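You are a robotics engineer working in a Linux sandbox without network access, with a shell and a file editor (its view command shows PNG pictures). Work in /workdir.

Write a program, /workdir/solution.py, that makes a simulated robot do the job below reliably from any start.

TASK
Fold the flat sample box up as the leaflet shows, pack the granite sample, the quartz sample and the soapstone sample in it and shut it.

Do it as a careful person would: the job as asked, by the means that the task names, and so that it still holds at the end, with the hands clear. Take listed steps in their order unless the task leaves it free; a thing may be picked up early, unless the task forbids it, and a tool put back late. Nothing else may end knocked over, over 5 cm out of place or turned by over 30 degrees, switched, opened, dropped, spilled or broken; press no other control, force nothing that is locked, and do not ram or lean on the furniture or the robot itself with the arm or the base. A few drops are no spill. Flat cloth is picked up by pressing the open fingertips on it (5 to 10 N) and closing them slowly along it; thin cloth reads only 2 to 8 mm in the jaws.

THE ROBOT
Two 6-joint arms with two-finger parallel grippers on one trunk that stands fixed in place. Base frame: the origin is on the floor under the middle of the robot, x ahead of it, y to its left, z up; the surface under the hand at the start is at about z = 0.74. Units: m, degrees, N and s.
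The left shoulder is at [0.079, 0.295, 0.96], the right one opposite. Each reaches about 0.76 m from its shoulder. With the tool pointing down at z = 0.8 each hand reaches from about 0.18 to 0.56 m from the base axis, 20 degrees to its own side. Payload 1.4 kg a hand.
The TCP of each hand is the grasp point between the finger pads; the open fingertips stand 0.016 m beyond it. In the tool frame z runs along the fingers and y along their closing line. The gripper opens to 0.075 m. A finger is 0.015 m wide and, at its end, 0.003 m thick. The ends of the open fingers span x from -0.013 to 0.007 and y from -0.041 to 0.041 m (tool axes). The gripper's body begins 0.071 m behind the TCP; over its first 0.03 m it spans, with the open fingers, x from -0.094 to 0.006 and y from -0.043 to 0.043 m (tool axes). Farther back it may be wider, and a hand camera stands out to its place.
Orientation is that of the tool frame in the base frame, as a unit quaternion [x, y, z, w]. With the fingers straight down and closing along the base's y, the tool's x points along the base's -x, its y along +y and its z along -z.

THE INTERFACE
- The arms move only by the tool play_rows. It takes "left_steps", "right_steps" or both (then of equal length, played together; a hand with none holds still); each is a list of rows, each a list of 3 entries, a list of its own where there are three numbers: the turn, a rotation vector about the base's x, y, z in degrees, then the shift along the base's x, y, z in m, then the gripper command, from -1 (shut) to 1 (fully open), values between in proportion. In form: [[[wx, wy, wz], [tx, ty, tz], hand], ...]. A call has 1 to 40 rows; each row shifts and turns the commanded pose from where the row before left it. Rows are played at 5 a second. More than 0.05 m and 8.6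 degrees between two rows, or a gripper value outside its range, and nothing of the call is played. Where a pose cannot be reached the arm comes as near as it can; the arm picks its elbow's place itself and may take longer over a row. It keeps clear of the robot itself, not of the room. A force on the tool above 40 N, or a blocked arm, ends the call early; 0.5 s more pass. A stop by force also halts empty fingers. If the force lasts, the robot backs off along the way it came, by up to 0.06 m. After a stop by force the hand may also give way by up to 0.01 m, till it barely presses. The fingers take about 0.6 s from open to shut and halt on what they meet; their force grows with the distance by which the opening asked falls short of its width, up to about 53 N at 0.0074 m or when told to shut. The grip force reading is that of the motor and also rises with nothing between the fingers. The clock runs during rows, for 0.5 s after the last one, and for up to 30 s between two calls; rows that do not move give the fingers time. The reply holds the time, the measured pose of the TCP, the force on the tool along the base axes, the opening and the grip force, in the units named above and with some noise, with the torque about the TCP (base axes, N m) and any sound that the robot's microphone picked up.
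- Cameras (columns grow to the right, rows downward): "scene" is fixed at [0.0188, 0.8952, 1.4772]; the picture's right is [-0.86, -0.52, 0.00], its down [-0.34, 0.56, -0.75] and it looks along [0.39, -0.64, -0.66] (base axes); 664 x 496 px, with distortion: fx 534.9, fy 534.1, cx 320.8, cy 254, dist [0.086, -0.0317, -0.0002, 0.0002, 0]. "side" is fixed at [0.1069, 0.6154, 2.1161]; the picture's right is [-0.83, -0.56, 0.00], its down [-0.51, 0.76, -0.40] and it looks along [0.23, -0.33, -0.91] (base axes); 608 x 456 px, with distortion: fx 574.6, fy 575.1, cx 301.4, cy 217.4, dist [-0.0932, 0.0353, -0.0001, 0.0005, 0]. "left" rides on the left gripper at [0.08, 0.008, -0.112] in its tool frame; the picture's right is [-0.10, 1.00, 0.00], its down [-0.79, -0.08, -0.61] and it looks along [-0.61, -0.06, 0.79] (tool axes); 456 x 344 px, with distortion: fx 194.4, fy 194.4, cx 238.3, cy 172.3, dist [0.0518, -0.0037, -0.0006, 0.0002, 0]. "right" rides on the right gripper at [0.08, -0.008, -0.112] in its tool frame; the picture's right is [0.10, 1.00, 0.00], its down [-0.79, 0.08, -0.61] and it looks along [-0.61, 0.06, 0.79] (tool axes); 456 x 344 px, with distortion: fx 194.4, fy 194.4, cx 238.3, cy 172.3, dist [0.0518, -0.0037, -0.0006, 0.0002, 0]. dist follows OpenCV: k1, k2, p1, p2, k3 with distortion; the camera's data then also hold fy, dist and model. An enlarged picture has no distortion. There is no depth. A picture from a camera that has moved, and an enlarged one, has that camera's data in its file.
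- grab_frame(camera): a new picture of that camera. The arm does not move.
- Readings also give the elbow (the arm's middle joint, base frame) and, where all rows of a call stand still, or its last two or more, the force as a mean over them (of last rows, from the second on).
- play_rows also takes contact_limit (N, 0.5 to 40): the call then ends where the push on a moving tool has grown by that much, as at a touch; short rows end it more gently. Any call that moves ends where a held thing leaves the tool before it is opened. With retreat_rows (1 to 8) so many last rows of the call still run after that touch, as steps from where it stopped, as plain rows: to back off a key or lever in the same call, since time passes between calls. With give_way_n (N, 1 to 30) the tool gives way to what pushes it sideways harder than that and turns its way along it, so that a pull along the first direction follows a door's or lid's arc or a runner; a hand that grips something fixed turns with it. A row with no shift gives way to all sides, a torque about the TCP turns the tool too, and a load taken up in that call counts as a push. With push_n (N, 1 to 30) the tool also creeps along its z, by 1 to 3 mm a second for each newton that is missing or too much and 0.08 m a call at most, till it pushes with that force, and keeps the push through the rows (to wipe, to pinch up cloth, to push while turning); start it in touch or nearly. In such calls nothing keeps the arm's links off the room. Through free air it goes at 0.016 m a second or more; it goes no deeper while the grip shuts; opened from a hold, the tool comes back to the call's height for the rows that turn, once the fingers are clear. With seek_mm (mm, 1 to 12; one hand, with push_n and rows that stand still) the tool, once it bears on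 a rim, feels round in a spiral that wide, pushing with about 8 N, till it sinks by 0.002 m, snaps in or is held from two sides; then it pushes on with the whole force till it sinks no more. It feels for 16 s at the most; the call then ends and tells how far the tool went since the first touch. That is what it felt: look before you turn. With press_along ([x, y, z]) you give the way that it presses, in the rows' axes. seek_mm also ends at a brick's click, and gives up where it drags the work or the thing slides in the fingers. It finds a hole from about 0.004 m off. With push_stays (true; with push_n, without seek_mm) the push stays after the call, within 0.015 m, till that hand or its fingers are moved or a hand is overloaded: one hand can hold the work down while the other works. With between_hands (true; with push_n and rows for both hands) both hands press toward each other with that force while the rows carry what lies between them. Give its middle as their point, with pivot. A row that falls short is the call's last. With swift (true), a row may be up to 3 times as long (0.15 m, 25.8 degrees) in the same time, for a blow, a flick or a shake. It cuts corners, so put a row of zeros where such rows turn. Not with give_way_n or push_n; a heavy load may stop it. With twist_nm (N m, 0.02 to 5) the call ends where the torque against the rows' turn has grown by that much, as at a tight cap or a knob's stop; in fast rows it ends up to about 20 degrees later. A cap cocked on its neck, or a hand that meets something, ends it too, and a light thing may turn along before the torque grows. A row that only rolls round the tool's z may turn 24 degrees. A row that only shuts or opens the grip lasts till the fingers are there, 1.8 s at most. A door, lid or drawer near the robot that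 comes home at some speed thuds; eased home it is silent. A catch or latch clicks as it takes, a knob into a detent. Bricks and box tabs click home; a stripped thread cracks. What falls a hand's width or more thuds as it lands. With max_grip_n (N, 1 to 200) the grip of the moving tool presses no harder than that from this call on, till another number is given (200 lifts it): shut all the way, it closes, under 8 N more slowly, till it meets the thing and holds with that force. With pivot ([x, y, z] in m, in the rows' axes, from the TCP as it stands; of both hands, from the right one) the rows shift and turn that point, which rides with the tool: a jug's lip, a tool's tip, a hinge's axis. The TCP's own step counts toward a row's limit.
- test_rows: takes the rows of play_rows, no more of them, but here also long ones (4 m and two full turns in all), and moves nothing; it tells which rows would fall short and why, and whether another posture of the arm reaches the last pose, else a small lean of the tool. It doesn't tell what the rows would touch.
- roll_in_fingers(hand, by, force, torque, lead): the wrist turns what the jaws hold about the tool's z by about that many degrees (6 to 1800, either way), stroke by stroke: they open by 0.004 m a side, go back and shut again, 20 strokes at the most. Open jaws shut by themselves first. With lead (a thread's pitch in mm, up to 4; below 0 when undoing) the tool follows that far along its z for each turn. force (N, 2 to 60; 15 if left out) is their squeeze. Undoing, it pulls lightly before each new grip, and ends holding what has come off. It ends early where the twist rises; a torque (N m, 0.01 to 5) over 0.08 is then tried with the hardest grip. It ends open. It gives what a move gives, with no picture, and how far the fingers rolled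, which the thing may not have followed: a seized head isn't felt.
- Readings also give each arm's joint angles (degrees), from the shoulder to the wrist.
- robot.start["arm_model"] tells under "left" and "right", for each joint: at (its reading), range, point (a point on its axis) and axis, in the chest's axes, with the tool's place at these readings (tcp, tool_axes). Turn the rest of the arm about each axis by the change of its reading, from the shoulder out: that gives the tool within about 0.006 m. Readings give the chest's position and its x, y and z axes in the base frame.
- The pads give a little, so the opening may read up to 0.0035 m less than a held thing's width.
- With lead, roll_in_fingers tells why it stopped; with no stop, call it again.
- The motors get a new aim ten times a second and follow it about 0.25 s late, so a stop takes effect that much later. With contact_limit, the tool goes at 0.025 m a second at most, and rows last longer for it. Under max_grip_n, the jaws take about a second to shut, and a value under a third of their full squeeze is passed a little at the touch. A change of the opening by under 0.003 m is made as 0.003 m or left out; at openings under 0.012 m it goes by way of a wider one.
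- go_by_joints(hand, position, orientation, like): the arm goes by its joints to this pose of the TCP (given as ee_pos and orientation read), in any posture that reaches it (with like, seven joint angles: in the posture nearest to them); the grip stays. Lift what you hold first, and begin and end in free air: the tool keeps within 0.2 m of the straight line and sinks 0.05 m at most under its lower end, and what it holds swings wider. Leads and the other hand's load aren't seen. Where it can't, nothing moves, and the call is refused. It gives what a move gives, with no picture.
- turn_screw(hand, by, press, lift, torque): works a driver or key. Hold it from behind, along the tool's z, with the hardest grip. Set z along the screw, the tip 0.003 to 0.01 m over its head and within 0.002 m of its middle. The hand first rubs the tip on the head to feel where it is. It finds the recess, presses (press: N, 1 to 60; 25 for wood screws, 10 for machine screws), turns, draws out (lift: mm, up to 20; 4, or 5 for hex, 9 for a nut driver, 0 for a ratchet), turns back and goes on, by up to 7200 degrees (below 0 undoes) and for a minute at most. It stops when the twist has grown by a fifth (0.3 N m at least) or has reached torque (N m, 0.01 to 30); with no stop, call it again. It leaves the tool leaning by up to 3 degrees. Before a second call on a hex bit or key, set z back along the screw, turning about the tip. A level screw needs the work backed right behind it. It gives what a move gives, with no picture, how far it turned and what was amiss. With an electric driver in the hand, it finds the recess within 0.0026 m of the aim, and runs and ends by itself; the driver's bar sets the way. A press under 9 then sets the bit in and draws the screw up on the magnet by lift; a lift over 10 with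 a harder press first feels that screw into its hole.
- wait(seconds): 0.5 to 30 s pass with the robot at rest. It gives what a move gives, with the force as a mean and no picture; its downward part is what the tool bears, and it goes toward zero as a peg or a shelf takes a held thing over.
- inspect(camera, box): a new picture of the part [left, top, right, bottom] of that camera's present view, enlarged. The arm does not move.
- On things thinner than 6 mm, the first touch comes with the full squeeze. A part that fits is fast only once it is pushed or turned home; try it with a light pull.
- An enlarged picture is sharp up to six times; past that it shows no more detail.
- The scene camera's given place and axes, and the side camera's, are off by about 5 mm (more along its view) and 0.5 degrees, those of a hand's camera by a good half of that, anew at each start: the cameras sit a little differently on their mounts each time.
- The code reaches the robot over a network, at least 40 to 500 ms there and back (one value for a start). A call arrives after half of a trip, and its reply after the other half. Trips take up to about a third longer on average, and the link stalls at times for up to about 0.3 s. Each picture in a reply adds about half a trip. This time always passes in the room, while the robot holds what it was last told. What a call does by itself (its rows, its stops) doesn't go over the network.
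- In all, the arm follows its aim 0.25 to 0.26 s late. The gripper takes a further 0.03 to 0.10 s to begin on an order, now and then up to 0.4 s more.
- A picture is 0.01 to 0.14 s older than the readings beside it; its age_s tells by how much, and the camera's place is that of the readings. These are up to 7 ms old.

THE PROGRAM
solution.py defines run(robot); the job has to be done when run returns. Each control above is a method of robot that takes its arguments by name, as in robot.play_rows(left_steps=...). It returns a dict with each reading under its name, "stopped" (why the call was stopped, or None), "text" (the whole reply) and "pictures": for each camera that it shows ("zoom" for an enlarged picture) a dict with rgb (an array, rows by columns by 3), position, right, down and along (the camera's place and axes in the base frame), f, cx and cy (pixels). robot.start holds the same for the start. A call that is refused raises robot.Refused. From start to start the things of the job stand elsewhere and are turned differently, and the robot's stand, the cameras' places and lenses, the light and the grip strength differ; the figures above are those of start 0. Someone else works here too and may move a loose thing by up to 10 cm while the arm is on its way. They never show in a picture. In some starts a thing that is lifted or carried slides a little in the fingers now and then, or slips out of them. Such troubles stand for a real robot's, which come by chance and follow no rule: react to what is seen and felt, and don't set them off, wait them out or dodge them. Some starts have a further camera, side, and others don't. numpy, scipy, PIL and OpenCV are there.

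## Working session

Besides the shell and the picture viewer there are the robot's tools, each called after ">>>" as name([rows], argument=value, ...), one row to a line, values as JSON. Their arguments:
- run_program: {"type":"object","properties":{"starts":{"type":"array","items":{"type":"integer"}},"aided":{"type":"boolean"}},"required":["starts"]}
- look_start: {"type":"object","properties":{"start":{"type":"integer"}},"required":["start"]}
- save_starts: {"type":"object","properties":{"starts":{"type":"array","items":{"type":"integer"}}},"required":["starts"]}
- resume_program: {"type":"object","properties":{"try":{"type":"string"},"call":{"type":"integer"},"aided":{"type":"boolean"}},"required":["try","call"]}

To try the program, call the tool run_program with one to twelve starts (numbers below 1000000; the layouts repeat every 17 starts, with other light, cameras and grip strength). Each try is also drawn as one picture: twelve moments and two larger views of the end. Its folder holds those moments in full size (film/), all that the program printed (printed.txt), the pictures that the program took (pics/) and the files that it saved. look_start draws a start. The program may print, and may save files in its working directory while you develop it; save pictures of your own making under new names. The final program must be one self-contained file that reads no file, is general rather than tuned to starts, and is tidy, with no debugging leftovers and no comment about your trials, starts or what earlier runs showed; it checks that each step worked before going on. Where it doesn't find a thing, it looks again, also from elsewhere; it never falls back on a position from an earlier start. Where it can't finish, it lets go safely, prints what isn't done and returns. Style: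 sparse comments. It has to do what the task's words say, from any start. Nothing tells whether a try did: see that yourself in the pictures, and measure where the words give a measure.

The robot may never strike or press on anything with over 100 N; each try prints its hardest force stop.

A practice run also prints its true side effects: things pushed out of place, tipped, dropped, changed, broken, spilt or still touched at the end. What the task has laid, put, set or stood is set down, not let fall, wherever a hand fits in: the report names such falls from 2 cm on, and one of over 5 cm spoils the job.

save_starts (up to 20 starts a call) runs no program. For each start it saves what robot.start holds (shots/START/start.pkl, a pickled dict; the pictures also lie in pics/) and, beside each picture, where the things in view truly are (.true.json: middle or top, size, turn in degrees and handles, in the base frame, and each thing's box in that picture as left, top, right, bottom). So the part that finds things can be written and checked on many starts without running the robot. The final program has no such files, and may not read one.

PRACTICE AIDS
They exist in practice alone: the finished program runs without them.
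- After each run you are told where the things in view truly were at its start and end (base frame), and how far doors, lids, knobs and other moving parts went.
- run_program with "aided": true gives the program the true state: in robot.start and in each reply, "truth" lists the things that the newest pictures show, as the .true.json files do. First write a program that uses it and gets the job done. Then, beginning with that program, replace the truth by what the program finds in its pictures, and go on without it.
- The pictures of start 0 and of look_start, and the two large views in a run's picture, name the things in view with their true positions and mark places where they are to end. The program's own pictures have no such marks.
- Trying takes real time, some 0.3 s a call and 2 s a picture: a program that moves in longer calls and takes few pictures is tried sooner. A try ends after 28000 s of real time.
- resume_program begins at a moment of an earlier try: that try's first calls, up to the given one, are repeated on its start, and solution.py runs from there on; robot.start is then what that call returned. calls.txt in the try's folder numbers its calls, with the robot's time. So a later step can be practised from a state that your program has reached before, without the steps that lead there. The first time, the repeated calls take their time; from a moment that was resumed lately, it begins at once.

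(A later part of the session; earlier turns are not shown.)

```bash
cd /workdir; cat src/j_fold.py src/k_job.py
```

```text
# ---------------------------------------------------------------- folding

def bends(name):
    return [{name: a} for a in range(0, 113, 4)]


FRONTS = [{'front': f, 'top': c / 2, 'inner': c / 2} for f in range(0, 91, 10) for c in (0, 15, 40, 65, 90, 115, 145, 180)]
LOCKED = {'front': 90, 'top': 86, 'inner': 94}
SHUT = {'back': 88, 'lid': 93, 'flap': 85, 'left wing': 90, 'right wing': 90}
LIDS = [{'back': back, 'lid': lid} for back in range(48, 89, 10) for lid in range(3, 94, 10)]


def need(worth, what):
    if worth < -.3:
        raise Trouble('there is no room to ' + what)


class Folder(Worker):
    """The single folds. The left hand folds; the right one pins the card and sweeps the lid over."""

    def plan_crease(self, box, name):
        options = []
        for hand, stance in itertools.product(SIDE, itertools.product((0, .025, -.025), (0, 8, -8, 16, -16), (1, -1))):
            ways = [Lever(box, name, stance, rest).bent(angle) for rest, angle in ((0, 0), (14, 72), (60, 160))]
            options.append((abs(stance[0]) * 3 + abs(stance[1]) / 50, hand, ways, stance))
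        return self.choose(options, [box.folded({name: angle}) for angle in (0, 72, 150)])

    def crease(self, name, least, aim):
        """Overbend a panel in stages until it stays at the angle aimed at."""
        if self.box.angle[name] >= least:
            return
        worth, hand, stance, _ = self.plan_crease(self.box, name)
        log('crease', name, hand, stance, '%.2f' % worth)  #dbg
        need(worth, 'fold the ' + name)
        self.park(OTHER[hand])
        self.travel(hand, Lever(self.box, name, stance, 0).way(0, OPEN, up=.07))
        self.look(hand, loose=2)
        self.shapes = bends(name)
        full = np.interp(aim, *SPRING[::-1])
        for _ in range(9):
            rest = max(self.box.angle[name], 0)
            if rest >= least:
                return self.withdraw(hand)
            goal = 36 if rest < 9 else min(full, Lever(self.box, name, stance, rest).reach())
            reached = self.bend(hand, name, stance, rest, goal)
            for ear in EARS:
                if ear.startswith(name) and reached > 135:
                    self.world.expect(ear, min(self.box.angle[ear], (138 - reached) * .9), 6)
            self.check((hand, 'scene'), {name: max(rest, np.interp(reached, *SPRING))}, 3 if reached > 110 else 5)
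            lack = aim - self.box.angle[name]
            if goal >= full and lack < 25:
                least -= 2 * (full >= 170 and rest > 75)
                full = min(full + lack, 170)
        raise Trouble('the %s does not stay folded' % name)

    def bend(self, name, panel, stance, rest, goal):
        hand, lever = self.hands[name], Lever(self.box, panel, stance, rest)
        self.glide(name, lever.way(lever.tilt, OPEN, up=.015))
        self.look(name)
        lever = Lever(self.box, panel, stance, rest)
        seat = 7 * (rest < 9)
        self.settle(name, lever.way(lever.tilt, OPEN, up=.004), .0015)
        self.work(name, [lever.way(lever.tilt, OPEN, press=3, seat=.4 * seat), lever.way(lever.tilt, OPEN, press=20, seat=seat)],
                  pace=.01)
        angle = rest
        if rest < 9:
            # A flat panel is lifted by its edge, through the friction of a light squeeze.
            self.jaws(name, 0, max_grip_n=14)
            slack = hand.gap - lever.shape(rest)[1]
            log('  slack %.1f sq %.0f' % (slack * 1000, hand.squeeze))  #dbg
            while angle < goal - 4 and hand.gap > lever.shape(angle)[1] + max(slack, -.005) - .007:
                if not self.follow({name: [lever.bent(a, True) for a in angle + np.arange(1.5, 10, 1.5)]}, pace=.01):
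                    break
                angle += 9
        else:
            angles = np.linspace(rest, goal, int((goal - rest) / 3) + 2)
            for part in [angles] if goal < 110 else [angles[:-7], angles[-7:], [goal] * 8]:
                if not self.follow({name: [lever.bent(a) for a in part]}, pace=.01, max_grip_n=14):
                    break
                angle = part[-1] if goal < 110 else lever.reached(self.here(name), hand.gap)
                log('   ', '%.0f %.0f' % (part[-1], angle), 'inset %.1f' % (lever.inset * 1000), 'true %.0f' % self.robot.angles()[panel])  #dbg
        state(self, name, '  bend %s %.0f->%.0f' % (panel, rest, angle), panel)  #dbg
        tilt = lever.shape(angle)[0]
        gaps = np.linspace(hand.gap, OPEN, int((OPEN - hand.gap) / .012) + 2)[1:]
        self.work(name, [lever.way(tilt, gap, press=14) for gap in gaps]
                  + [lever.way(tilt, OPEN, press=3), lever.way(tilt, OPEN, up=.015)], max_grip_n=200)
        hand.trim *= 0
        return angle

    def plan_ears(self, box, names):
        """Worth, the lean for each ear, and the right hand's pose on the lid."""
        angles, best = (-30, 50, 105, 155), (-9, None, None)
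        for away in (0, 12, 24):
            worth, leans, ways = 1 - away / 100, {}, []
            for name in names:
                choices = (away,) if 'back' in name else (0, 12, -12, -24)
                options = [(abs(lean) / 150, 'left', ear_ways(box, name, lean, angles), lean) for lean in choices]
                value, _, leans[name], path = self.choose(options, [box.folded({name: a}) for a in angles])
                worth, ways = min(worth, value), ways + path
            if worth > best[0]:
                value, hold = self.plan_hold('right', box, grid((-.04, 0, .04), (.22, .245, .27)), (0, 12, 24, 36), .07, 20,
                                             self.swept('left', ways))
                best = max(best, (min(worth, value), leans, hold), key=lambda plan: plan[0])
        return best

    def fold_ears(self):
        names = [name for name in EARS if self.box.angle[name] < 78]
        if names:
            worth, leans, hold = self.plan_ears(self.box, names)
            log('ears', leans, '%.2f' % worth)  #dbg
            need(worth, 'fold the ears')
            self.park('left')
            self.pin('right', hold)
            for name in names:
                self.fold_ear(name, leans[name])
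            self.park('left')
            self.unpin()

    def fold_ear(self, name, lean):
        self.travel('left', ear_ways(self.box, name, lean, [-35])[0].moved(Z * .055))
        self.look('left')
        self.shapes = bends(name)
        for goal in (154, 162, 168, 168):
            box = self.box
            first = max(box.angle[name], 0) - 35
            self.glide('left', ear_ways(box, name, lean, [first])[0].moved(Z * .055))
            self.settle('left', ear_ways(box, name, lean, [first])[0], .002)
            self.stroke('left', ear_ways(box, name, lean, np.linspace(first + 10, goal, 18)), every=6, most=6, gain=.6, pace=.012)
            state(self, 'left', '  ear %s' % goal, name)  #dbg
            self.call('wait', seconds=2)
            self.work('left', ear_ways(box, name, lean, np.linspace(145, 60, 7)))
            self.withdraw('left', Z * .055)
            self.check(('left', 'scene'), {name: 86})
            if self.box.angle[name] >= 78:
                return
        raise Trouble('the %s does not stay folded' % name)

    def plan_front(self, box):
        """Worth, the left hand's stance, and the right hand's pose on the floor."""
        keys = ROLL[[1, 4, 7, 11]]
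        boxes = [box.folded(dict(zip(('front', 'top', 'inner'), angles))) for angles in [(0, 0, 0), *keys[:, :3]]]
        options = [(abs(stance[0]) / 100, 'left', [front_way(box, stance, *LIFT[0])] + [roll_way(box, stance, *key) for key in keys],
                    stance) for stance in itertools.product((0, 10, -10), (1, -1))]
        worth, _, stance, ways = self.choose(options, boxes)
        value, hold = self.plan_hold('right', box, grid((-.02, 0, .02), (.02, .04, .06)), (25, 35, 45, 53), 0, 22,
                                     self.swept('left', ways))
        return min(worth, value), stance, hold

    def front_shape(self):
        angle = self.box.angle
        return angle['front'], angle['top'] + angle['inner']

    def front_locked(self):
        front, curl = self.front_shape()
        return front > 83 and curl > 168

    def fold_front(self):
        """Raise the front wall, roll the inner wall over the ears and press its tabs into the slots."""
        if not self.front_locked():
            worth, stance, hold = self.plan_front(self.box)
            log('front', stance, '%.2f' % worth)  #dbg
            need(worth, 'fold the front wall')
            self.park('left')
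            self.pin('right', hold)
            self.travel('left', front_way(self.box, stance, -190, 60, 12, 55))
            self.look('left')
            self.shapes = FRONTS
            for _ in range(3):
                if self.front_shape()[0] < 15:
                    self.lift_front(stance)
            if self.front_shape()[0] < 15:
                raise Trouble('the front wall does not come up')
            self.roll_front(stance)
            self.lock_front(stance)
            self.unpin()
        self.seat_front()

    def lift_front(self, stance):
        box = self.box
        self.glide('left', front_way(box, stance, -186, 25, 12, 55))
        self.look('left')
        box = self.box
        self.settle('left', front_way(box, stance, -180, 4, 12, 55), .001)
        keys = [LIFT[0]] * 3 + keyed(LIFT, (3, 3, 2, 2, 2, 3, 3))
        self.stroke('left', [front_way(box, stance, *key) for key in keys], every=3, gain=0, pace=.008)
        state(self, 'left', '  lifted', 'front', 'top', 'inner')  #dbg
        self.work('left', [front_way(box, stance, *key) for key in LEAVE])
        self.hands['left'].trim *= 0
        self.check(('left', 'scene'), {'front': 27, 'top': 1, 'inner': 1})

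    def roll_front(self, stance):
        box, (front, curl) = self.box, self.front_shape()
        ways = [roll_way(box, stance, *key) for key in roll_keys(front, max(curl, 2))]
        toward = rot(-box.u, max(front + curl, 90)) @ Z
        self.glide('left', ways[0].moved(-toward * .025 + Z * .03))
        self.settle('left', ways[0].moved(-toward * .012), .001)
        self.settle('left', ways[0].moved(-toward * .003), .001)
        self.stroke('left', ways[1:], pace=.008)

    def lock_front(self, stance):
        """Squeeze the double wall shut by small strokes, then draw the inner wall down with the pads."""
        box, hand = self.box, self.hands['left']

        def way(tilt, z, gap, ask=0., press=0.):
            return front_way(box, stance, -83.5, z, tilt, gap * 1000, up=-press, ask=ask * 1000)

        self.jaws('left', 0)
        for _ in range(6):
            state(self, 'left', '  squeezed', 'front', 'top', 'inner')  #dbg
            if not .0096 < hand.gap < .022:
                break
            self.work('left', [way(8, 15, hand.gap, press=4)] * 2)
            self.work('left', [way(5, 15, hand.gap + .003, hand.gap + .005)] * 2)
            self.settle('left', way(1, 8, hand.gap - .003, hand.asked), .001)
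            self.work('left', [way(1, 8, .011)] * 2)
            self.jaws('left', 0, rows=5)
        if not .007 < hand.gap < .0105:
            raise Trouble('the inner wall does not come down')
        self.work('left', [way(0, 10, .009, press=8)] * 2)
        self.jaws('left', 0, rows=10, max_grip_n=13)
        self.work('left', [way(0, 8, .009, press=press) for press in (10, 14, 18, 22, 22)])
        state(self, 'left', '  drawn', 'front', 'top', 'inner')  #dbg
        self.work('left', [way(0, 8, .009)] * 2)
        self.jaws('left', .022, rows=4, max_grip_n=200)
        self.withdraw('left', Z * .075)
        self.check(('left', 'scene'), LOCKED)

    def seat_front(self):
        self.travel('left', horn_way(self.box, -5, up=.03))
        self.look('left')
        if self.front_locked():
            box = self.box
            self.settle('left', horn_way(box, -5, up=.007), .001)
            self.follow({'left': [horn_way(box, -5, press) for press in (2, 6, 12, 20, 27, 33, 33, 33, 33)]}, pace=.01)
            state(self, 'left', '  seated', 'front', 'top', 'inner')  #dbg
            self.follow({'left': [horn_way(box, -5, 10), horn_way(box, -5)]})
            self.withdraw('left')
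            self.check(('left', 'scene'), LOCKED)
        if not self.front_locked():
            raise Trouble('the front wall does not stay locked')

    def plan_swing(self, box):
        angles = 0, 50, 98
        options = [(abs(stance[0]) * 3 + abs(stance[1]) / 100, 'left', [swing_way(box, stance, a, .003) for a in angles], stance)
                   for stance in itertools.product((0, .03, -.03), (0, 15, -15, 30, -30), (1, -1))]
        return self.choose(options, [box.folded({'back': a}) for a in angles])

    def raise_lid(self):
        """Take the lid by its flap and bend the back wall up, so that the lid stays raised."""
        if self.box.angle['back'] > 35:
            return
        worth, _, stance, _ = self.plan_swing(self.box)
        log('swing', stance, '%.2f' % worth)  #dbg
        need(worth, 'raise the lid')
        self.park('right')
        way = swing_way(self.box, stance, self.box.angle['back'], .035)
        self.travel('left', way.moved(-way.R[:, 2] * .045))
        self.look('left')
        box, first = self.box, max(self.box.angle['back'], 0)
        self.shapes = bends('back')
        self.settle('left', swing_way(box, stance, first, .035), .002)
        self.jaws('left', 0, max_grip_n=30)
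        if self.hands['left'].gap < .001:
            raise Trouble('the flap is not in the fingers')
        self.stroke('left', [swing_way(box, stance, a, 0, 1) for a in np.linspace(first + 4, 100, 25)],
                    every=5, most=1.5, gain=.3, pace=.015)
        state(self, 'left', '  swung', 'back', 'lid', 'flap')  #dbg
        self.call('wait', seconds=2)
        self.work('left', [swing_way(box, stance, a, 0, .3) for a in np.linspace(95, 52, 10)])
        self.jaws('left', .04, max_grip_n=200)
        self.withdraw('left', -self.here('left').R[:, 2] * .045)
        self.world.expect('back', 48, 5)
        self.travel('left', horn_way(box, 42, up=.04))
        self.check(('left', 'scene', 'side'), {'back': 48, 'lid': 3, 'flap': box.angle['flap']})
        if self.box.angle['back'] <= 35:
            raise Trouble('the lid does not stay raised')

    def plan_sweep(self, box):
        options = [(abs(stance[0] - .02) * 3 + abs(stance[1]) / 100, 'right', [sweep_way(box, stance, *key) for key in SWEEP[::3]], stance)
                   for stance in itertools.product((0, .02, .04), (0, -15, -25), (1, -1))]
        return self.choose(options, [box.folded({'back': back, 'lid': lid}) for back, lid in ((48, 0), (90, 0), (90, 70))])

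    def lid_shut(self):
        return self.box.angle['back'] + self.box.angle['lid'] > 174

    def shut_lid(self):
        """The right hand sweeps the lid over; the flap slides down the left hand's fingers into the box."""
        worth, _, stance, _ = self.plan_sweep(self.box)
        log('sweep', stance, '%.2f' % worth)  #dbg
< truncated lines 290-388 >
...   view.table = colour
        self.locate(views, grid(np.arange(.2, .65, .025), np.arange(-.15, .5, .025), [TABLE]), np.arange(-180, 180, 8))
        self.room = Room(views, self.box)
        self.find_samples(views)

    def find_samples(self, views):
        places = grid(np.arange(.2, .72, .006), np.arange(-.42, .56, .006), [TABLE + .008])
        found = [s for s in find_stones(views, places[self.room.distance(places, True) > .01], range(0, 180, 10)) if s.score > .47]
        found = [refine_stone(views, stone, .008) or stone for stone in found[:4]]
        unlike = {(name, stone): stone.unlike(name, views) for name in TINTS for stone in found}
        picks = itertools.permutations(found + [None] * (len(TINTS) - len(found)), len(TINTS))
        best = min(picks, key=lambda pick: sum(unlike.get(pair, 0) for pair in zip(TINTS, pick)))
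        self.stones = {name: stone for name, stone in zip(TINTS, best) if stone}
        log_stones(self, found)  #dbg

    def recover(self):
        """After a setback: find the box again, and what now stands around it."""
        if self.room is None:
            return
        box, steps = self.box, np.arange(-.13, .131, .02)
        for name in NAMES[1:]:
            self.world.loosen(5 + PANEL[name], np.radians(3))
        for name in SIDE:
            self.park(name)
        views = self.tour()
        self.locate(views, box.p + grid(steps, steps, [0]), box.yaw + np.arange(-48, 49, 8))
        self.room = Room(views, self.box)
        self.find_samples(views)

    # ------------------------------------------------------------ bringing the blank to where both hands can work

    def crowding(self, box, poses):
        """How closely things, or the table's near edge, press on the card at each pose (x, y, yaw)."""
        Q = (box.rim()[RIM_HINGE == 0][::2] - box.p) @ box.R
        c, s = cos(poses[:, 2:]), sin(poses[:, 2:])
        P = np.stack([poses[:, :1] + c * Q[:, 0] - s * Q[:, 1], poses[:, 1:2] + s * Q[:, 0] + c * Q[:, 1],
                      TABLE + Q[:, 2] + 0 * c], -1)
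        return (np.maximum(1 - self.room.distance(P) / .03, 0) ** 3 + np.clip(.15 - P[..., 0], 0, .05)).sum(1)

    def rate_bench(self, pose, enough):
        flat, worth = Box(np.r_[pose[:2], TABLE, 0, 0, np.radians(pose[2]), np.zeros(len(NAMES) - 1)]), 1
        tray, ready = flat.folded(TRAY), flat.folded(READY)
        for plan in (lambda: self.plan_sweep(ready), lambda: self.plan_swing(ready), lambda: self.plan_front(flat.folded(EARED)),
                     lambda: self.plan_ears(flat.folded(WALLS), EARS),
                     *[lambda name=name: self.plan_crease(tray, name) for name in ('left wing', 'right wing', 'flap')]):
            if worth > enough:
                worth = min(worth, plan()[0])
        return worth

    def choose_bench(self):
        """The pose of the blank, with its lid toward the right hand, at which all later folds have most room."""
        poses = grid(np.arange(.32, .41, .02), np.arange(.3, .43, .02), np.arange(-190, -166, 5))
        costs = self.crowding(self.box.folded(dict.fromkeys(SIDE, 0)), poses) / 3
        costs += (((poses - (.36, .35, -180)) / (.08, .1, 30)) ** 2).sum(1)
        best = -9, None
        for i in np.argsort(costs)[:25]:
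            if .65 - costs[i] > best[0]:
                worth = min(self.rate_bench(poses[i], best[0] + costs[i]), .65) - costs[i]
                best = max(best, (worth, poses[i]), key=lambda pair: pair[0])
        log('bench', fmt(best[1], 2), '%.2f' % best[0])  #dbg
        return best[1]

    def route(self, box, goal):
        """Poses that slide the box to the goal, keeping it off the other things."""
        step = np.array([.02, .02, 5])
        low = np.array([-5, -20, -36])
        shape = np.array([16, 26, 72])
        cells = grid(*[range(n) for n in shape]).astype(int)
        poses = goal + (cells + low) * step
        toll = 1 + 3 * self.crowding(box, poses) + 300 * np.maximum(.31 - poses[:, 0], 0)
        links = []
        for move in grid(*[(-1, 0, 1)] * 3).astype(int)[14:]:
            ends = (cells + move) % (99, 99, shape[2])
            a = np.flatnonzero((ends < shape).all(1))
            b = np.ravel_multi_index(ends[a].T, shape)
            links.append((norm(move * (1, 1, .8)) * (toll[a] + toll[b]), a, b))
        cost, a, b = (np.concatenate(column) for column in zip(*links))
        before = csgraph.dijkstra(csr_matrix((cost, (a, b)), shape=(len(cells),) * 2), False,
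                                  np.ravel_multi_index(-low, shape), True)[1]
        here = np.r_[box.p[:2], box.yaw]
        path, i = [here], norm(wrap(poses - here) / step).argmin()
        while before[i] >= 0:
            i = before[i]
            path.append(path[-1] + wrap(poses[i] - path[-1]))
        path = np.array(path + [path[-1] + wrap(goal - path[-1])] * (len(path) == 1))
        path[1:-1] = (path[:-2] + path[1:-1] + path[2:]) / 3
        return path

    def plan_drag(self, boxes):
        """The grip on a standing side wall that takes the box farthest along its route."""
        best = 0, None, None, 0
        walls = [wall for wall in SIDE if boxes[0].angle[wall] > 65]
        for name, stance in itertools.product(SIDE, itertools.product(walls, (0, .035, -.035), (0, 18, -18), (1, -1))):
            other, count, least = self.parked(OTHER[name]), 0, 1
            for box in boxes:
                worth = self.rate(name, [wall_way(box, stance, .02)], [box], other, .25)
                if worth <= .25:
                    break
                count, least = count + 1, min(least, worth)
            value = count + 2 * least - abs(stance[1]) * 30 - abs(stance[2]) / 15 + 3 * (count == len(boxes))
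            if count > 1 and value > best[0]:
                best = value, name, stance, count
        return best[1:]

    def place_box(self):
        if self.bench is None:
            self.bench = self.choose_bench()
        for leg in range(10):
            box = self.box
            off = wrap(np.r_[box.p[:2], box.yaw] - self.bench)
            if norm(off[:2]) < .014 + .002 * leg and abs(off[2]) < 3.5 + .5 * leg:
                return
            boxes = [box.placed(pose, pose[2]) for pose in self.route(box, self.bench)]
            name, stance, count = self.plan_drag(boxes)
            log('drag', name, stance, count, len(boxes), fmt(off, 3))  #dbg
            if name is None:
                raise Trouble('there is no room to slide the box')
            self.drag(name, stance, boxes[:count])
        raise Trouble('the box does not come to its place')

    def drag(self, name, stance, boxes):
        self.park(OTHER[name])
        self.travel(name, wall_way(self.box, stance, .035).moved(Z * .05))
        self.look(name, loose=2)
        self.glide(name, wall_way(self.box, stance, .035))
        self.jaws(name, 0, max_grip_n=35)
        if not .0005 < self.hands[name].gap < .006:
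            raise Trouble('the wall is not in the fingers')
        self.follow({name: [wall_way(box, stance, 0) for box in boxes[1:] + boxes[-1:]]}, pace=.015, turn=4)
        self.jaws(name, .035, max_grip_n=200)
        asked, here = wall_way(boxes[-1], stance, 0), self.here(name)
        turn = np.degrees(rlog(here.R @ asked.R.T)[2])
        self.world.put(here.p + rot(Z, turn) @ (boxes[-1].p - asked.p), boxes[-1].yaw + turn, .012, 5)
        self.withdraw(name)
        self.look(name, 'scene', 'side')

    def raise_sides(self):
        for name in sorted(SIDE, key=lambda name: -self.plan_crease(self.box, name)[0]):
            if max(self.box.angle[wall] for wall in SIDE) > 65 and self.plan_crease(self.box, name)[0] < .7:
                self.place_box()
            self.crease(name, 79, 85)

    # ------------------------------------------------------------ the samples

    def berth_of(self, stone):
        """The berth in the box that a stone lies in, if any."""
        u, v, _ = (stone.p - self.box.p) @ self.box.R
        straight = abs(wrap(stone.yaw - self.box.yaw, 180)) < 12
        return next((berth for berth in BERTHS if straight and abs(u - berth) < .013 and abs(v) < .03), None)

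    def plan_carry(self, name, stone, goals):
        """The best grip and path from a stone to one of the goals, each a list of places to pass."""
        box, options = self.box, []
        for stops in goals:
            places = [np.r_[s.p[:2], s.yaw] for s in [stone, *stops]]
            path = []
            for a, b in zip(places, places[1:]):
                path += list(np.linspace(a, b, int(max(norm(b[:2] - a[:2]) / .02, abs(b[2] - a[2]) / 7)) + 2)[1:])
            path = [Stone(np.r_[x, y, CARRY], yaw) for x, y, yaw in path]
            for stance in itertools.product((1, -1), (0, 10, -10, 20, -20, 28, -28)):
                ways = [stone_way(stone, stance, .064, up) for up in (0, .06)]
                ways += [stone_way(s, stance, .045) for s in path[3::4] + stops[-1:]]
                options.append((abs(stance[1]) / 70 + len(path) / 200, name, ways, (stance, stops[-1], path)))
        return self.choose(options, [box])

    def plan_berthing(self, stone, berth):
        box, goals = self.box, []
        u, v, _ = (stone.p - box.p) @ box.R
        gates = [(0, .008)] if abs(u) < .1 and abs(v) < .08 else [(0, .17), (0, .008)]
        turn = wrap(box.yaw - stone.yaw, 180)
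        for yaw in stone.yaw + turn + np.array([0, -180 * np.sign(turn)]):
            goals.append([Stone(box.at(*gate, THICK), yaw) for gate in gates + [(berth, .008)]])
        return self.plan_carry('left', stone, goals)

    def plan_relay(self, stone, berth):
        """A carry by the right hand on to the flat lid, where the left hand can take the stone."""
        box = self.box
        turns = wrap(box.yaw - stone.yaw + np.array([0, 30, -30, 60, -60]), 180)
        spots = [Stone(box.at(0, v, THICK), stone.yaw + turn) for v in (.21, .24) for turn in turns]
        goals = [[spot] for spot in spots if self.plan_berthing(spot, berth)[0] > .3]
        return self.plan_carry('right', stone, goals)

    def sight_stone(self, name, sample, reach=.016):
        """Correct a sample's place by the hand's own camera."""
        stone = refine_stone([self.picture(name)], self.stones[sample], reach, 15)
        log_stone(self, sample, stone)  #dbg
        if stone is None or stone.score < .35:
            raise Trouble('the %s sample is not where it was' % sample)
        self.stones[sample] = stone
        return stone

    def carry(self, sample, name, stance, goal, path):
        hand = self.hands[name]

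        def keep(ways, **options):
            self.work(name, ways, **options)
            if not .035 < hand.gap < .048:
                raise Trouble('the %s sample is not in the fingers' % sample)

        self.park(OTHER[name])
        self.travel(name, stone_way(self.stones[sample], stance, .066, .065))
        stone = self.sight_stone(name, sample)
        self.settle(name, stone_way(stone, stance, .066, .035), .0015)
        stone.p[2] = TABLE
        self.glide(name, stone_way(stone, stance, .066), pace=.01)
        stone.p[2] += np.clip((self.here(name).p - stone_way(stone, stance, 0).p)[2] - .003, 0, 1)
        state(self, name, '  support %.1f' % ((stone.p[2] - TABLE) * 1000))  #dbg
        if stone.p[2] > TABLE + .02:
            raise Trouble('the fingers do not get down beside the %s sample' % sample)
        self.follow({name: [stone_way(stone, stance, .066)] * 2})
        self.jaws(name, 0)
        keep([stone_way(stone, stance, 0, up, -2.3 * min(1, up / .01)) for up in np.linspace(0, CARRY - stone.p[2], 5)[1:]])
        keep([stone_way(s, stance, 0, 0, -2.3) for s in path])
        keep([stone_way(goal, stance, 0, up, -2.3) for up in (.03, .022, .014, .008, .004, 0)], pace=.008)
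        keep([stone_way(goal, stance, 0, 0, 4)] * 2)
        state(self, name, '  down')  #dbg
        self.jaws(name, .05, rows=2)
        self.follow({name: [stone_way(goal, stance, .05)]})
        self.withdraw(name, Z * .07)
        self.stones[sample] = goal
        self.sight_stone(name, sample)

    def pack(self):
        for sample in TINTS:
            if sample not in self.stones:
                raise Trouble('the %s sample is not to be found' % sample)
            if self.berth_of(self.stones[sample]) is not None:
                continue
            taken = [self.berth_of(stone) for stone in self.stones.values()]
            berth = next(berth for berth in BERTHS if berth not in taken)
            worth, name, plan, _ = self.plan_berthing(self.stones[sample], berth)
            if worth < .3:
                value, name, relay, _ = self.plan_relay(self.stones[sample], berth)
                log('relay', sample, '%.2f %.2f' % (worth, value), relay and relay[0])  #dbg
                if value > worth:
                    need(value, 'take the %s sample' % sample)
                    self.carry(sample, 'right', *relay)
                    worth, name, plan, _ = self.plan_berthing(self.stones[sample], berth)
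            log('berth', sample, '%.2f' % worth, plan and plan[0])  #dbg
            need(worth, 'pack the %s sample' % sample)
            self.carry(sample, 'left', *plan)
            self.look('left', 'scene')
        if any(self.berth_of(stone) is None for stone in self.stones.values()):
            raise Trouble('a sample lies askew in the box')

    def crease_lid(self):
        for name, least, aim in (('left wing', 86, 95), ('right wing', 86, 95), ('flap', 46, 55)):
            self.crease(name, least, aim)

    def steps(self):
        """What is to be done, how, and whether the box must be in its place for it."""
        return [('find the blank', self.survey, False),
                ('raise the side walls', self.raise_sides, False),
                ('fold the ears in', self.fold_ears, True),
                ('fold the front wall', self.fold_front, True),
                ('pack the samples', self.pack, True),
                ("fold the lid's wings and flap", self.crease_lid, True),
                ('raise the lid', self.raise_lid, True),
                ('shut the lid', self.shut_lid, False)]

    def attempt(self, step, placed):
        for again in range(6):
            try:
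                if again:
                    self.recover()
                if placed:
                    self.place_box()
                return step()
            except (Trouble, self.robot.Refused) as trouble:
                log('TROUBLE', trouble)  #dbg
                on_trouble(self, trouble)  #dbg
                self.let_go()
                reason = trouble
        raise Trouble(reason)


def run(robot):
    job = Job(robot)
    steps = job.steps()
    for i, (_, *step) in enumerate(steps):
        try:
            job.attempt(*step)
        except Trouble as trouble:
            print('Not done: %s (%s).' % (', '.join(what for what, *_ in steps[i:]), trouble))
            return
    print('The samples are packed and the box is shut.')
```

```bash
cd /workdir; sed -n 283,333p src/j_fold.py; sed -n 1,52p src/k_job.py
```

```text
    def lid_shut(self):
        return self.box.angle['back'] + self.box.angle['lid'] > 174

    def shut_lid(self):
        """The right hand sweeps the lid over; the flap slides down the left hand's fingers into the box."""
        worth, _, stance, _ = self.plan_sweep(self.box)
        log('sweep', stance, '%.2f' % worth)  #dbg
        need(worth, 'shut the lid')
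        self.travel('left', horn_way(self.box, 42, up=.03))
        self.look('left')
        box = self.box
        self.settle('left', horn_way(box, 42, up=.005))
        self.follow({'left': [horn_way(box, 42, press) for press in (3, 8, 18)]}, pace=.01)
        self.hold = 'left', horn_way(box, 42, 18)

        def sweep(*key):
            return sweep_way(box, stance, *key)

        self.travel('right', sweep(*SWEEP[0]).moved(box.v * .07))
        self.glide('right', sweep(*SWEEP[0]))
        self.look('right', 'left')
        box, self.shapes = self.box, LIDS
        self.stroke('right', [sweep(*key) for key in keyed(SWEEP, [3])], gain=.4, pace=.012)
        state(self, 'right', '  over', 'back', 'lid', 'flap', 'left wing', 'right wing')  #dbg
        for lean, inward, z, press in ((32, 2, 78, 3), (22, 3.5, 76, 4), (12, 5, 74, 5), (5, 5, 72, 6)):
            self.follow({'left': [horn_way(box, lean + 5, 18, inward), horn_way(box, lean, 18, inward)],
                         'right': [sweep(-15, z, -2, -press)] * 2})
        state(self, 'right', '  leant', 'back', 'lid', 'flap', 'left wing', 'right wing')  #dbg
        for press in np.arange(7, 20, 1.5):
            self.follow({'left': [horn_way(box, 5, 18, 5)], 'right': [sweep(-15, 60, -2, -press)]}, pace=.01)
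            if self.here('right').tip[2] < TABLE + .066:
                break
        state(self, 'right', '  in %.0f' % press, 'back', 'lid', 'flap', 'left wing', 'right wing')  #dbg
        self.hold = None
        self.follow({'right': [sweep(-15, 56, -2, -5)]}, pace=.01)
        self.follow({'left': [horn_way(box, *key) for key in ((12, 14, 2), (22, 10, 0), (30, 5, 0), (35, 0, 0))]})
        self.withdraw('left', Z * .02 - box.v * .04)
        for z, press in ((50, 6), (46.5, 10), (46.5, 15)):
            self.follow({'right': [sweep(-15, z, -2, -press, 58)]}, pace=.01)
        self.call('wait', seconds=3)
        self.follow({'right': [sweep(-15, 46.5, -2, 0, 58)]})
        self.withdraw('right')
        for name, angle in SHUT.items():
            self.world.expect(name, angle, 4)
        self.park('right')
        self.withdraw('left')
        self.travel('left', self.lookout('left', -20))
        self.check(('left', 'scene', 'side'), SHUT)
        self.park('left')
        if not self.lid_shut():
            raise Trouble('the lid does not stay shut')
# ---------------------------------------------------------------- the job

LOOKOUTS = (('right', 5, NEAR), ('left', 30, NEAR), ('left', 25, FAR), ('left', -5, FAR), ('left', -30, FAR),
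            ('left', -25, NEAR), ('left', -60, NEAR), ('right', 25, FAR), ('right', 50, NEAR))
WALLS = dict.fromkeys(SIDE, 84)
EARED = {**WALLS, **dict.fromkeys(EARS, 88)}
TRAY = dict.fromkeys([*EARED, 'front', 'top', 'inner'], 90)
READY = {**TRAY, 'left wing': 92, 'right wing': 92, 'flap': 55}
BERTHS = .055, -.055, 0
CARRY = TABLE + .043


class Job(Folder):

    def __init__(self, robot):
        super().__init__(robot)
        for name in SIDE:
            self.world.fit_mount(self.view(name, robot.start['pictures'][name]), self.hands[name].gap)
        self.room, self.bench, self.stones, self.tours = None, None, {}, 0

    def tour(self):
        """Pictures of the whole table from both hands and the fixed cameras, a little differently each time."""
        views, offset = [], (0, 9, -9)[self.tours % 3]
        self.tours += 1
        for name, turn, pitch in (*LOOKOUTS, ('right', PARKING['right'] - offset, NEAR)):
            hand, start = self.hands[name], self.hands[name].posture
            way = np.radians([turn + offset, *pitch, 90, 0]) - start
            steps = np.linspace(0, 1, int(abs(way).max() / .08) + 2)[1:]
            if not self.play({name: [(hand.command(start + way * t), OPEN) for t in steps]}, pace=.045, turn=8):
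                raise Trouble('the %s hand was stopped on its way' % name)
            if len(views) < len(LOOKOUTS):
                views.append(self.picture(name))
        return views + self.pictures(self.fixed, grid((.2, .8), (-.4, .7), [TABLE]))

    def locate(self, views, centres, yaws):
        """Find the box anew among the given places and turns."""
        p, yaw = find_card(views, self.box, centres, yaws)
        poses = [(p, yaw)] + [(p + .135 * rot(Z, yaw) @ Y, yaw + 180)] * (len(yaws) > 30)
        trials = [self.world.trial(views, self.shapes, self.world.near(views, *pose)) for pose in poses]
        log('locate', ['%.2f' % t[0] for t in trials])  #dbg
        if not (self.world.accept(views, max(trials, key=lambda trial: trial[0])) and self.world.update(views)):
            raise Trouble('the box is not to be found')

    def survey(self):
        first = [] if self.tours else [self.view(name, picture) for name, picture in self.robot.start['pictures'].items()]
        views = first + self.tour()
        for name in {view.name for view in views}:
            own = [view for view in views if view.name == name]
            colour = table_colour(own)
            if colour is None:
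                views = [view for view in views if view.name != name]
            else:
```

```bash
cd /workdir; cat dev/har.py dev/wrap.py; ls runs | tail -20
```

```text
TRACE=set(); SAVE=False; FILM=set()
def truebox(B): return B.robot.T.get('flat sample box')
def lag(B,h):
    H=B.hands[h]; p,R=H.arm.fk(H.aim); return '%s lag %.0fmm %.0fdeg q%s'%(h[0],norm(p-H.pose[0])*1000,np.degrees(norm(rlog(R@H.pose[1].T))),fmt(np.degrees(H.aim-H.q),0))
def relax_log(B,h):
    H=B.hands[h]; k=abs(H.aim-H.q)/FRICTION
    if k.max()>1.9: log('   relax #%d'%B.robot.n,h,fmt(np.degrees(H.aim-H.q)))
def trace(B,h,i,miss,extra):
    if sys._getframe(2).f_code.co_name in TRACE:
        H=B.hands[h]; R=B.box.R; a=B.robot.angles()
        log('    ~',i,'miss',fmt(miss@R*1000),'gap %.1f sq %.0f'%(H.gap*1000,H.squeeze),'x',fmt(extra@R),short({n:a[n] for n in a if n in('front','top','inner','back','lid','flap','left front ear')}),'box',fmt(((np.array(truebox(B)['centre'])-B.box.p)@R*1000)[:2],0))
def state(B,h,tag,*names):
    r=B.robot; H=B.hands[h]; box=B.box; a=r.angles()
    if any(w in tag for w in FILM): B.picture('scene',box.rim())
    log(tag,'#%d'%r.n,'tip',fmt((B.here(h).tip-box.p)@box.R*1000,0),'gap %.1f sq %.0f'%(H.gap*1000,H.squeeze),'F',fmt(H.force@box.R,0),' '.join('%.0f'%a[n] for n in names if n in a))
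def log_stone(B,n,s):
    t=B.robot.T.get(n+' sample')
    if s is None or t is None: return log('  stone',n,s and '%.2f'%s.score,t and t['centre'])
    log('  stone',n,'%.2f'%s.score,'err',fmt((s.p-t['centre'])[:2]@rot(Z,s.yaw)[:2,:2]*1000,0),'%.0f'%wrap(s.yaw-t['yaw'],180),'true',fmt((np.array(t['centre'])-B.box.p)@B.box.R*1000,0),t.get('tilt'))
def log_stones(B,found):
    for n in TINTS: log_stone(B,n,B.stones.get(n))
def on_trouble(B,t):
    log('   at #%d'%B.robot.n,short(B.robot.angles()))
    if STRICT: raise SystemExit
STRICT=False
_update=World.update
def update(W,views,shapes=()):
    r=CUR.robot; before=(W.x.copy(),W.cov.copy()); ok=_update(W,views,shapes); t=truebox(CUR); box=W.box; a=r.angles(); share=W.share; sc=getattr(W,'scores',None)
    if SAVE and (shapes or not ok): dump((W.arms,before,[slim(v) for v in views],shapes,a,t),'look_%d.pkl'%r.n)
    off={n:box.angle[n]-a[n] for n in a if abs(box.angle[n]-a[n])>4.5}
    err=t and np.r_[(box.p-t['centre'])[:2]*1000,wrap(box.yaw-t['yaw'])]
    if shapes or off or not ok or share<.42 or (t and norm(err)>7):
        log('  look #%d'%r.n,''.join(v.name[:2] for v in views),'%.2f'%share,fmt(err,0) if t else '',' '.join('%.0f/%.0f'%(box.angle[n],a.get(n,-99)) for n in (shapes[0] if shapes else ())),('sc %.0f %.0f %s'%(sc[0],sc[1],fmt(list(sc[2].values()),0)) if shapes else ''),('OFF '+short(off)) if off else '')
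    return ok
def slim(v):
    import copy; v=copy.copy(v); v.light=v.warmth=None; return v
World.update=update
_hinit=Hand.__init__
def drive(robot,resume=None,first=0,last=99,prep=None):
    global CUR
    t0=time.time(); robot=Proxy(robot)
    CUR=B=restore(robot,*resume) if resume else Job(robot)
    if prep: prep(B)
    try:
        for i,(what,*step) in list(enumerate(B.steps()))[first:last+1]:
            B.attempt(*step); checkpoint(B,'%d %s (%.0fs)'%(i,what,time.time()-t0))
        print('DONE')
    except Trouble as t: log('GAVE UP',t); print('GAVE UP',t)
    except SystemExit: print('STRICT')
    except Exception: log(traceback.format_exc()); print('CRASH')
    t=truebox(B); log('end',short(robot.angles()))


# ================================================================ development harness
import pickle, glob, sys, io, traceback, time
np.set_printoptions(precision=4,suppress=True,linewidth=200)
LOG=open('log.txt','w')
def log(*a): print(*a,file=LOG,flush=True)
def fmt(v,n=1): return '['+' '.join('%.*f'%(n,x) for x in np.ravel(v))+']'
TRUE_NAME={'flap':'lid flap','front':'front wall','top':'wall top','inner':'inner wall','back':'back wall','left':'left side','right':'right side','left wing':'left lid wing','right wing':'right lid wing'}
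class Proxy:
    def __init__(s,robot):
        s.r=robot; s.start=robot.start; s.Refused=robot.Refused; s.n=0; s.T={}; s.fresh={}; s.clock=0; s.note(robot.start)
    def note(s,r):
        if 'truth' in r:
            s.fresh={t['name'].replace('flat sample box ',''):t for t in r['truth']}; s.T.update(s.fresh)
        s.clock=r.get('clock',getattr(s,'clock',0))
    def __getattr__(s,name):
        if name.startswith('_'): raise AttributeError(name)
        def f(**k):
            s.n+=1; r=getattr(s.r,name)(**k); s.note(r)
            odd={a:b for a,b in r.items() if a not in s.start and a not in('truth','pictures') and not any(w in a for w in('stops so far','stopped','allow a turn','taken','times;','mean force','mean_force'))}
            if r.get('stopped') or odd: log('   #%d'%s.n,name,'STOP' if r.get('stopped') else '',str(r.get('stopped') or '')[:160],str(odd)[:260])
            for line in r.get('text','').split('\n'):
                if any(w in line.lower() for w in ('click','sound','heard','thud','crack','snap')): log('   #%d'%s.n,'SOUND',line[:200])
            return r
        return f
    def angles(s): return {n:s.T[TRUE_NAME.get(n,n)]['now'] for n in NAMES[1:] if 'now' in s.T.get(TRUE_NAME.get(n,n),{})}
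def short(d): return ' '.join('%s=%.0f'%(''.join(w[0] for w in n.split()) if ' ' in n else n,a) for n,a in d.items() if abs(a)>.9)
class _P(pickle.Pickler):
    def persistent_id(s,o):
        if isinstance(o,Proxy): return 'robot'
        if isinstance(o,type) and globals().get(o.__name__) is o and o.__name__ not in('Rotation','cKDTree'): return o.__name__
    def reducer_override(s,o):
        c=type(o)
        if not isinstance(o,(type,Proxy)) and globals().get(c.__name__) is c and hasattr(o,'__dict__') and c.__name__ not in('Rotation','cKDTree'):
            import copyreg; return copyreg._reconstructor,(c,object,None),o.__dict__
        return NotImplemented
class _U(pickle.Unpickler):
    def persistent_load(s,i): return s.robot if i=='robot' else globals()[i]
def checkpoint(B,tag):
    r=B.robot; _P(open('ck_%d.pkl'%r.n,'wb')).dump((B,r.n,r.T,list(r.start))); log('== checkpoint',tag,'call',r.n,'t',r.clock,'|',short(r.angles()))
def restore(robot,run,n):
    u=_U(open(glob.glob('/workdir/runs/%s*/ck_%d.pkl'%(run,n))[0],'rb')); u.robot=robot
    B,robot.n,T,keys=u.load(); robot.T={**T,**robot.T}; robot.start={**dict.fromkeys(keys),**robot.start}; return B
def dump(o,name): _P(open(name,'wb')).dump(o)
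058_start1
058_start11
058_start12
058_start14
058_start15
058_start4
058_start9
059_start0
060_start0
061_start0
062_start0
063_start0
064_start0
065_start0
066_start0
067_start0
068_start0
069_start0
070_start0
071_start0
```

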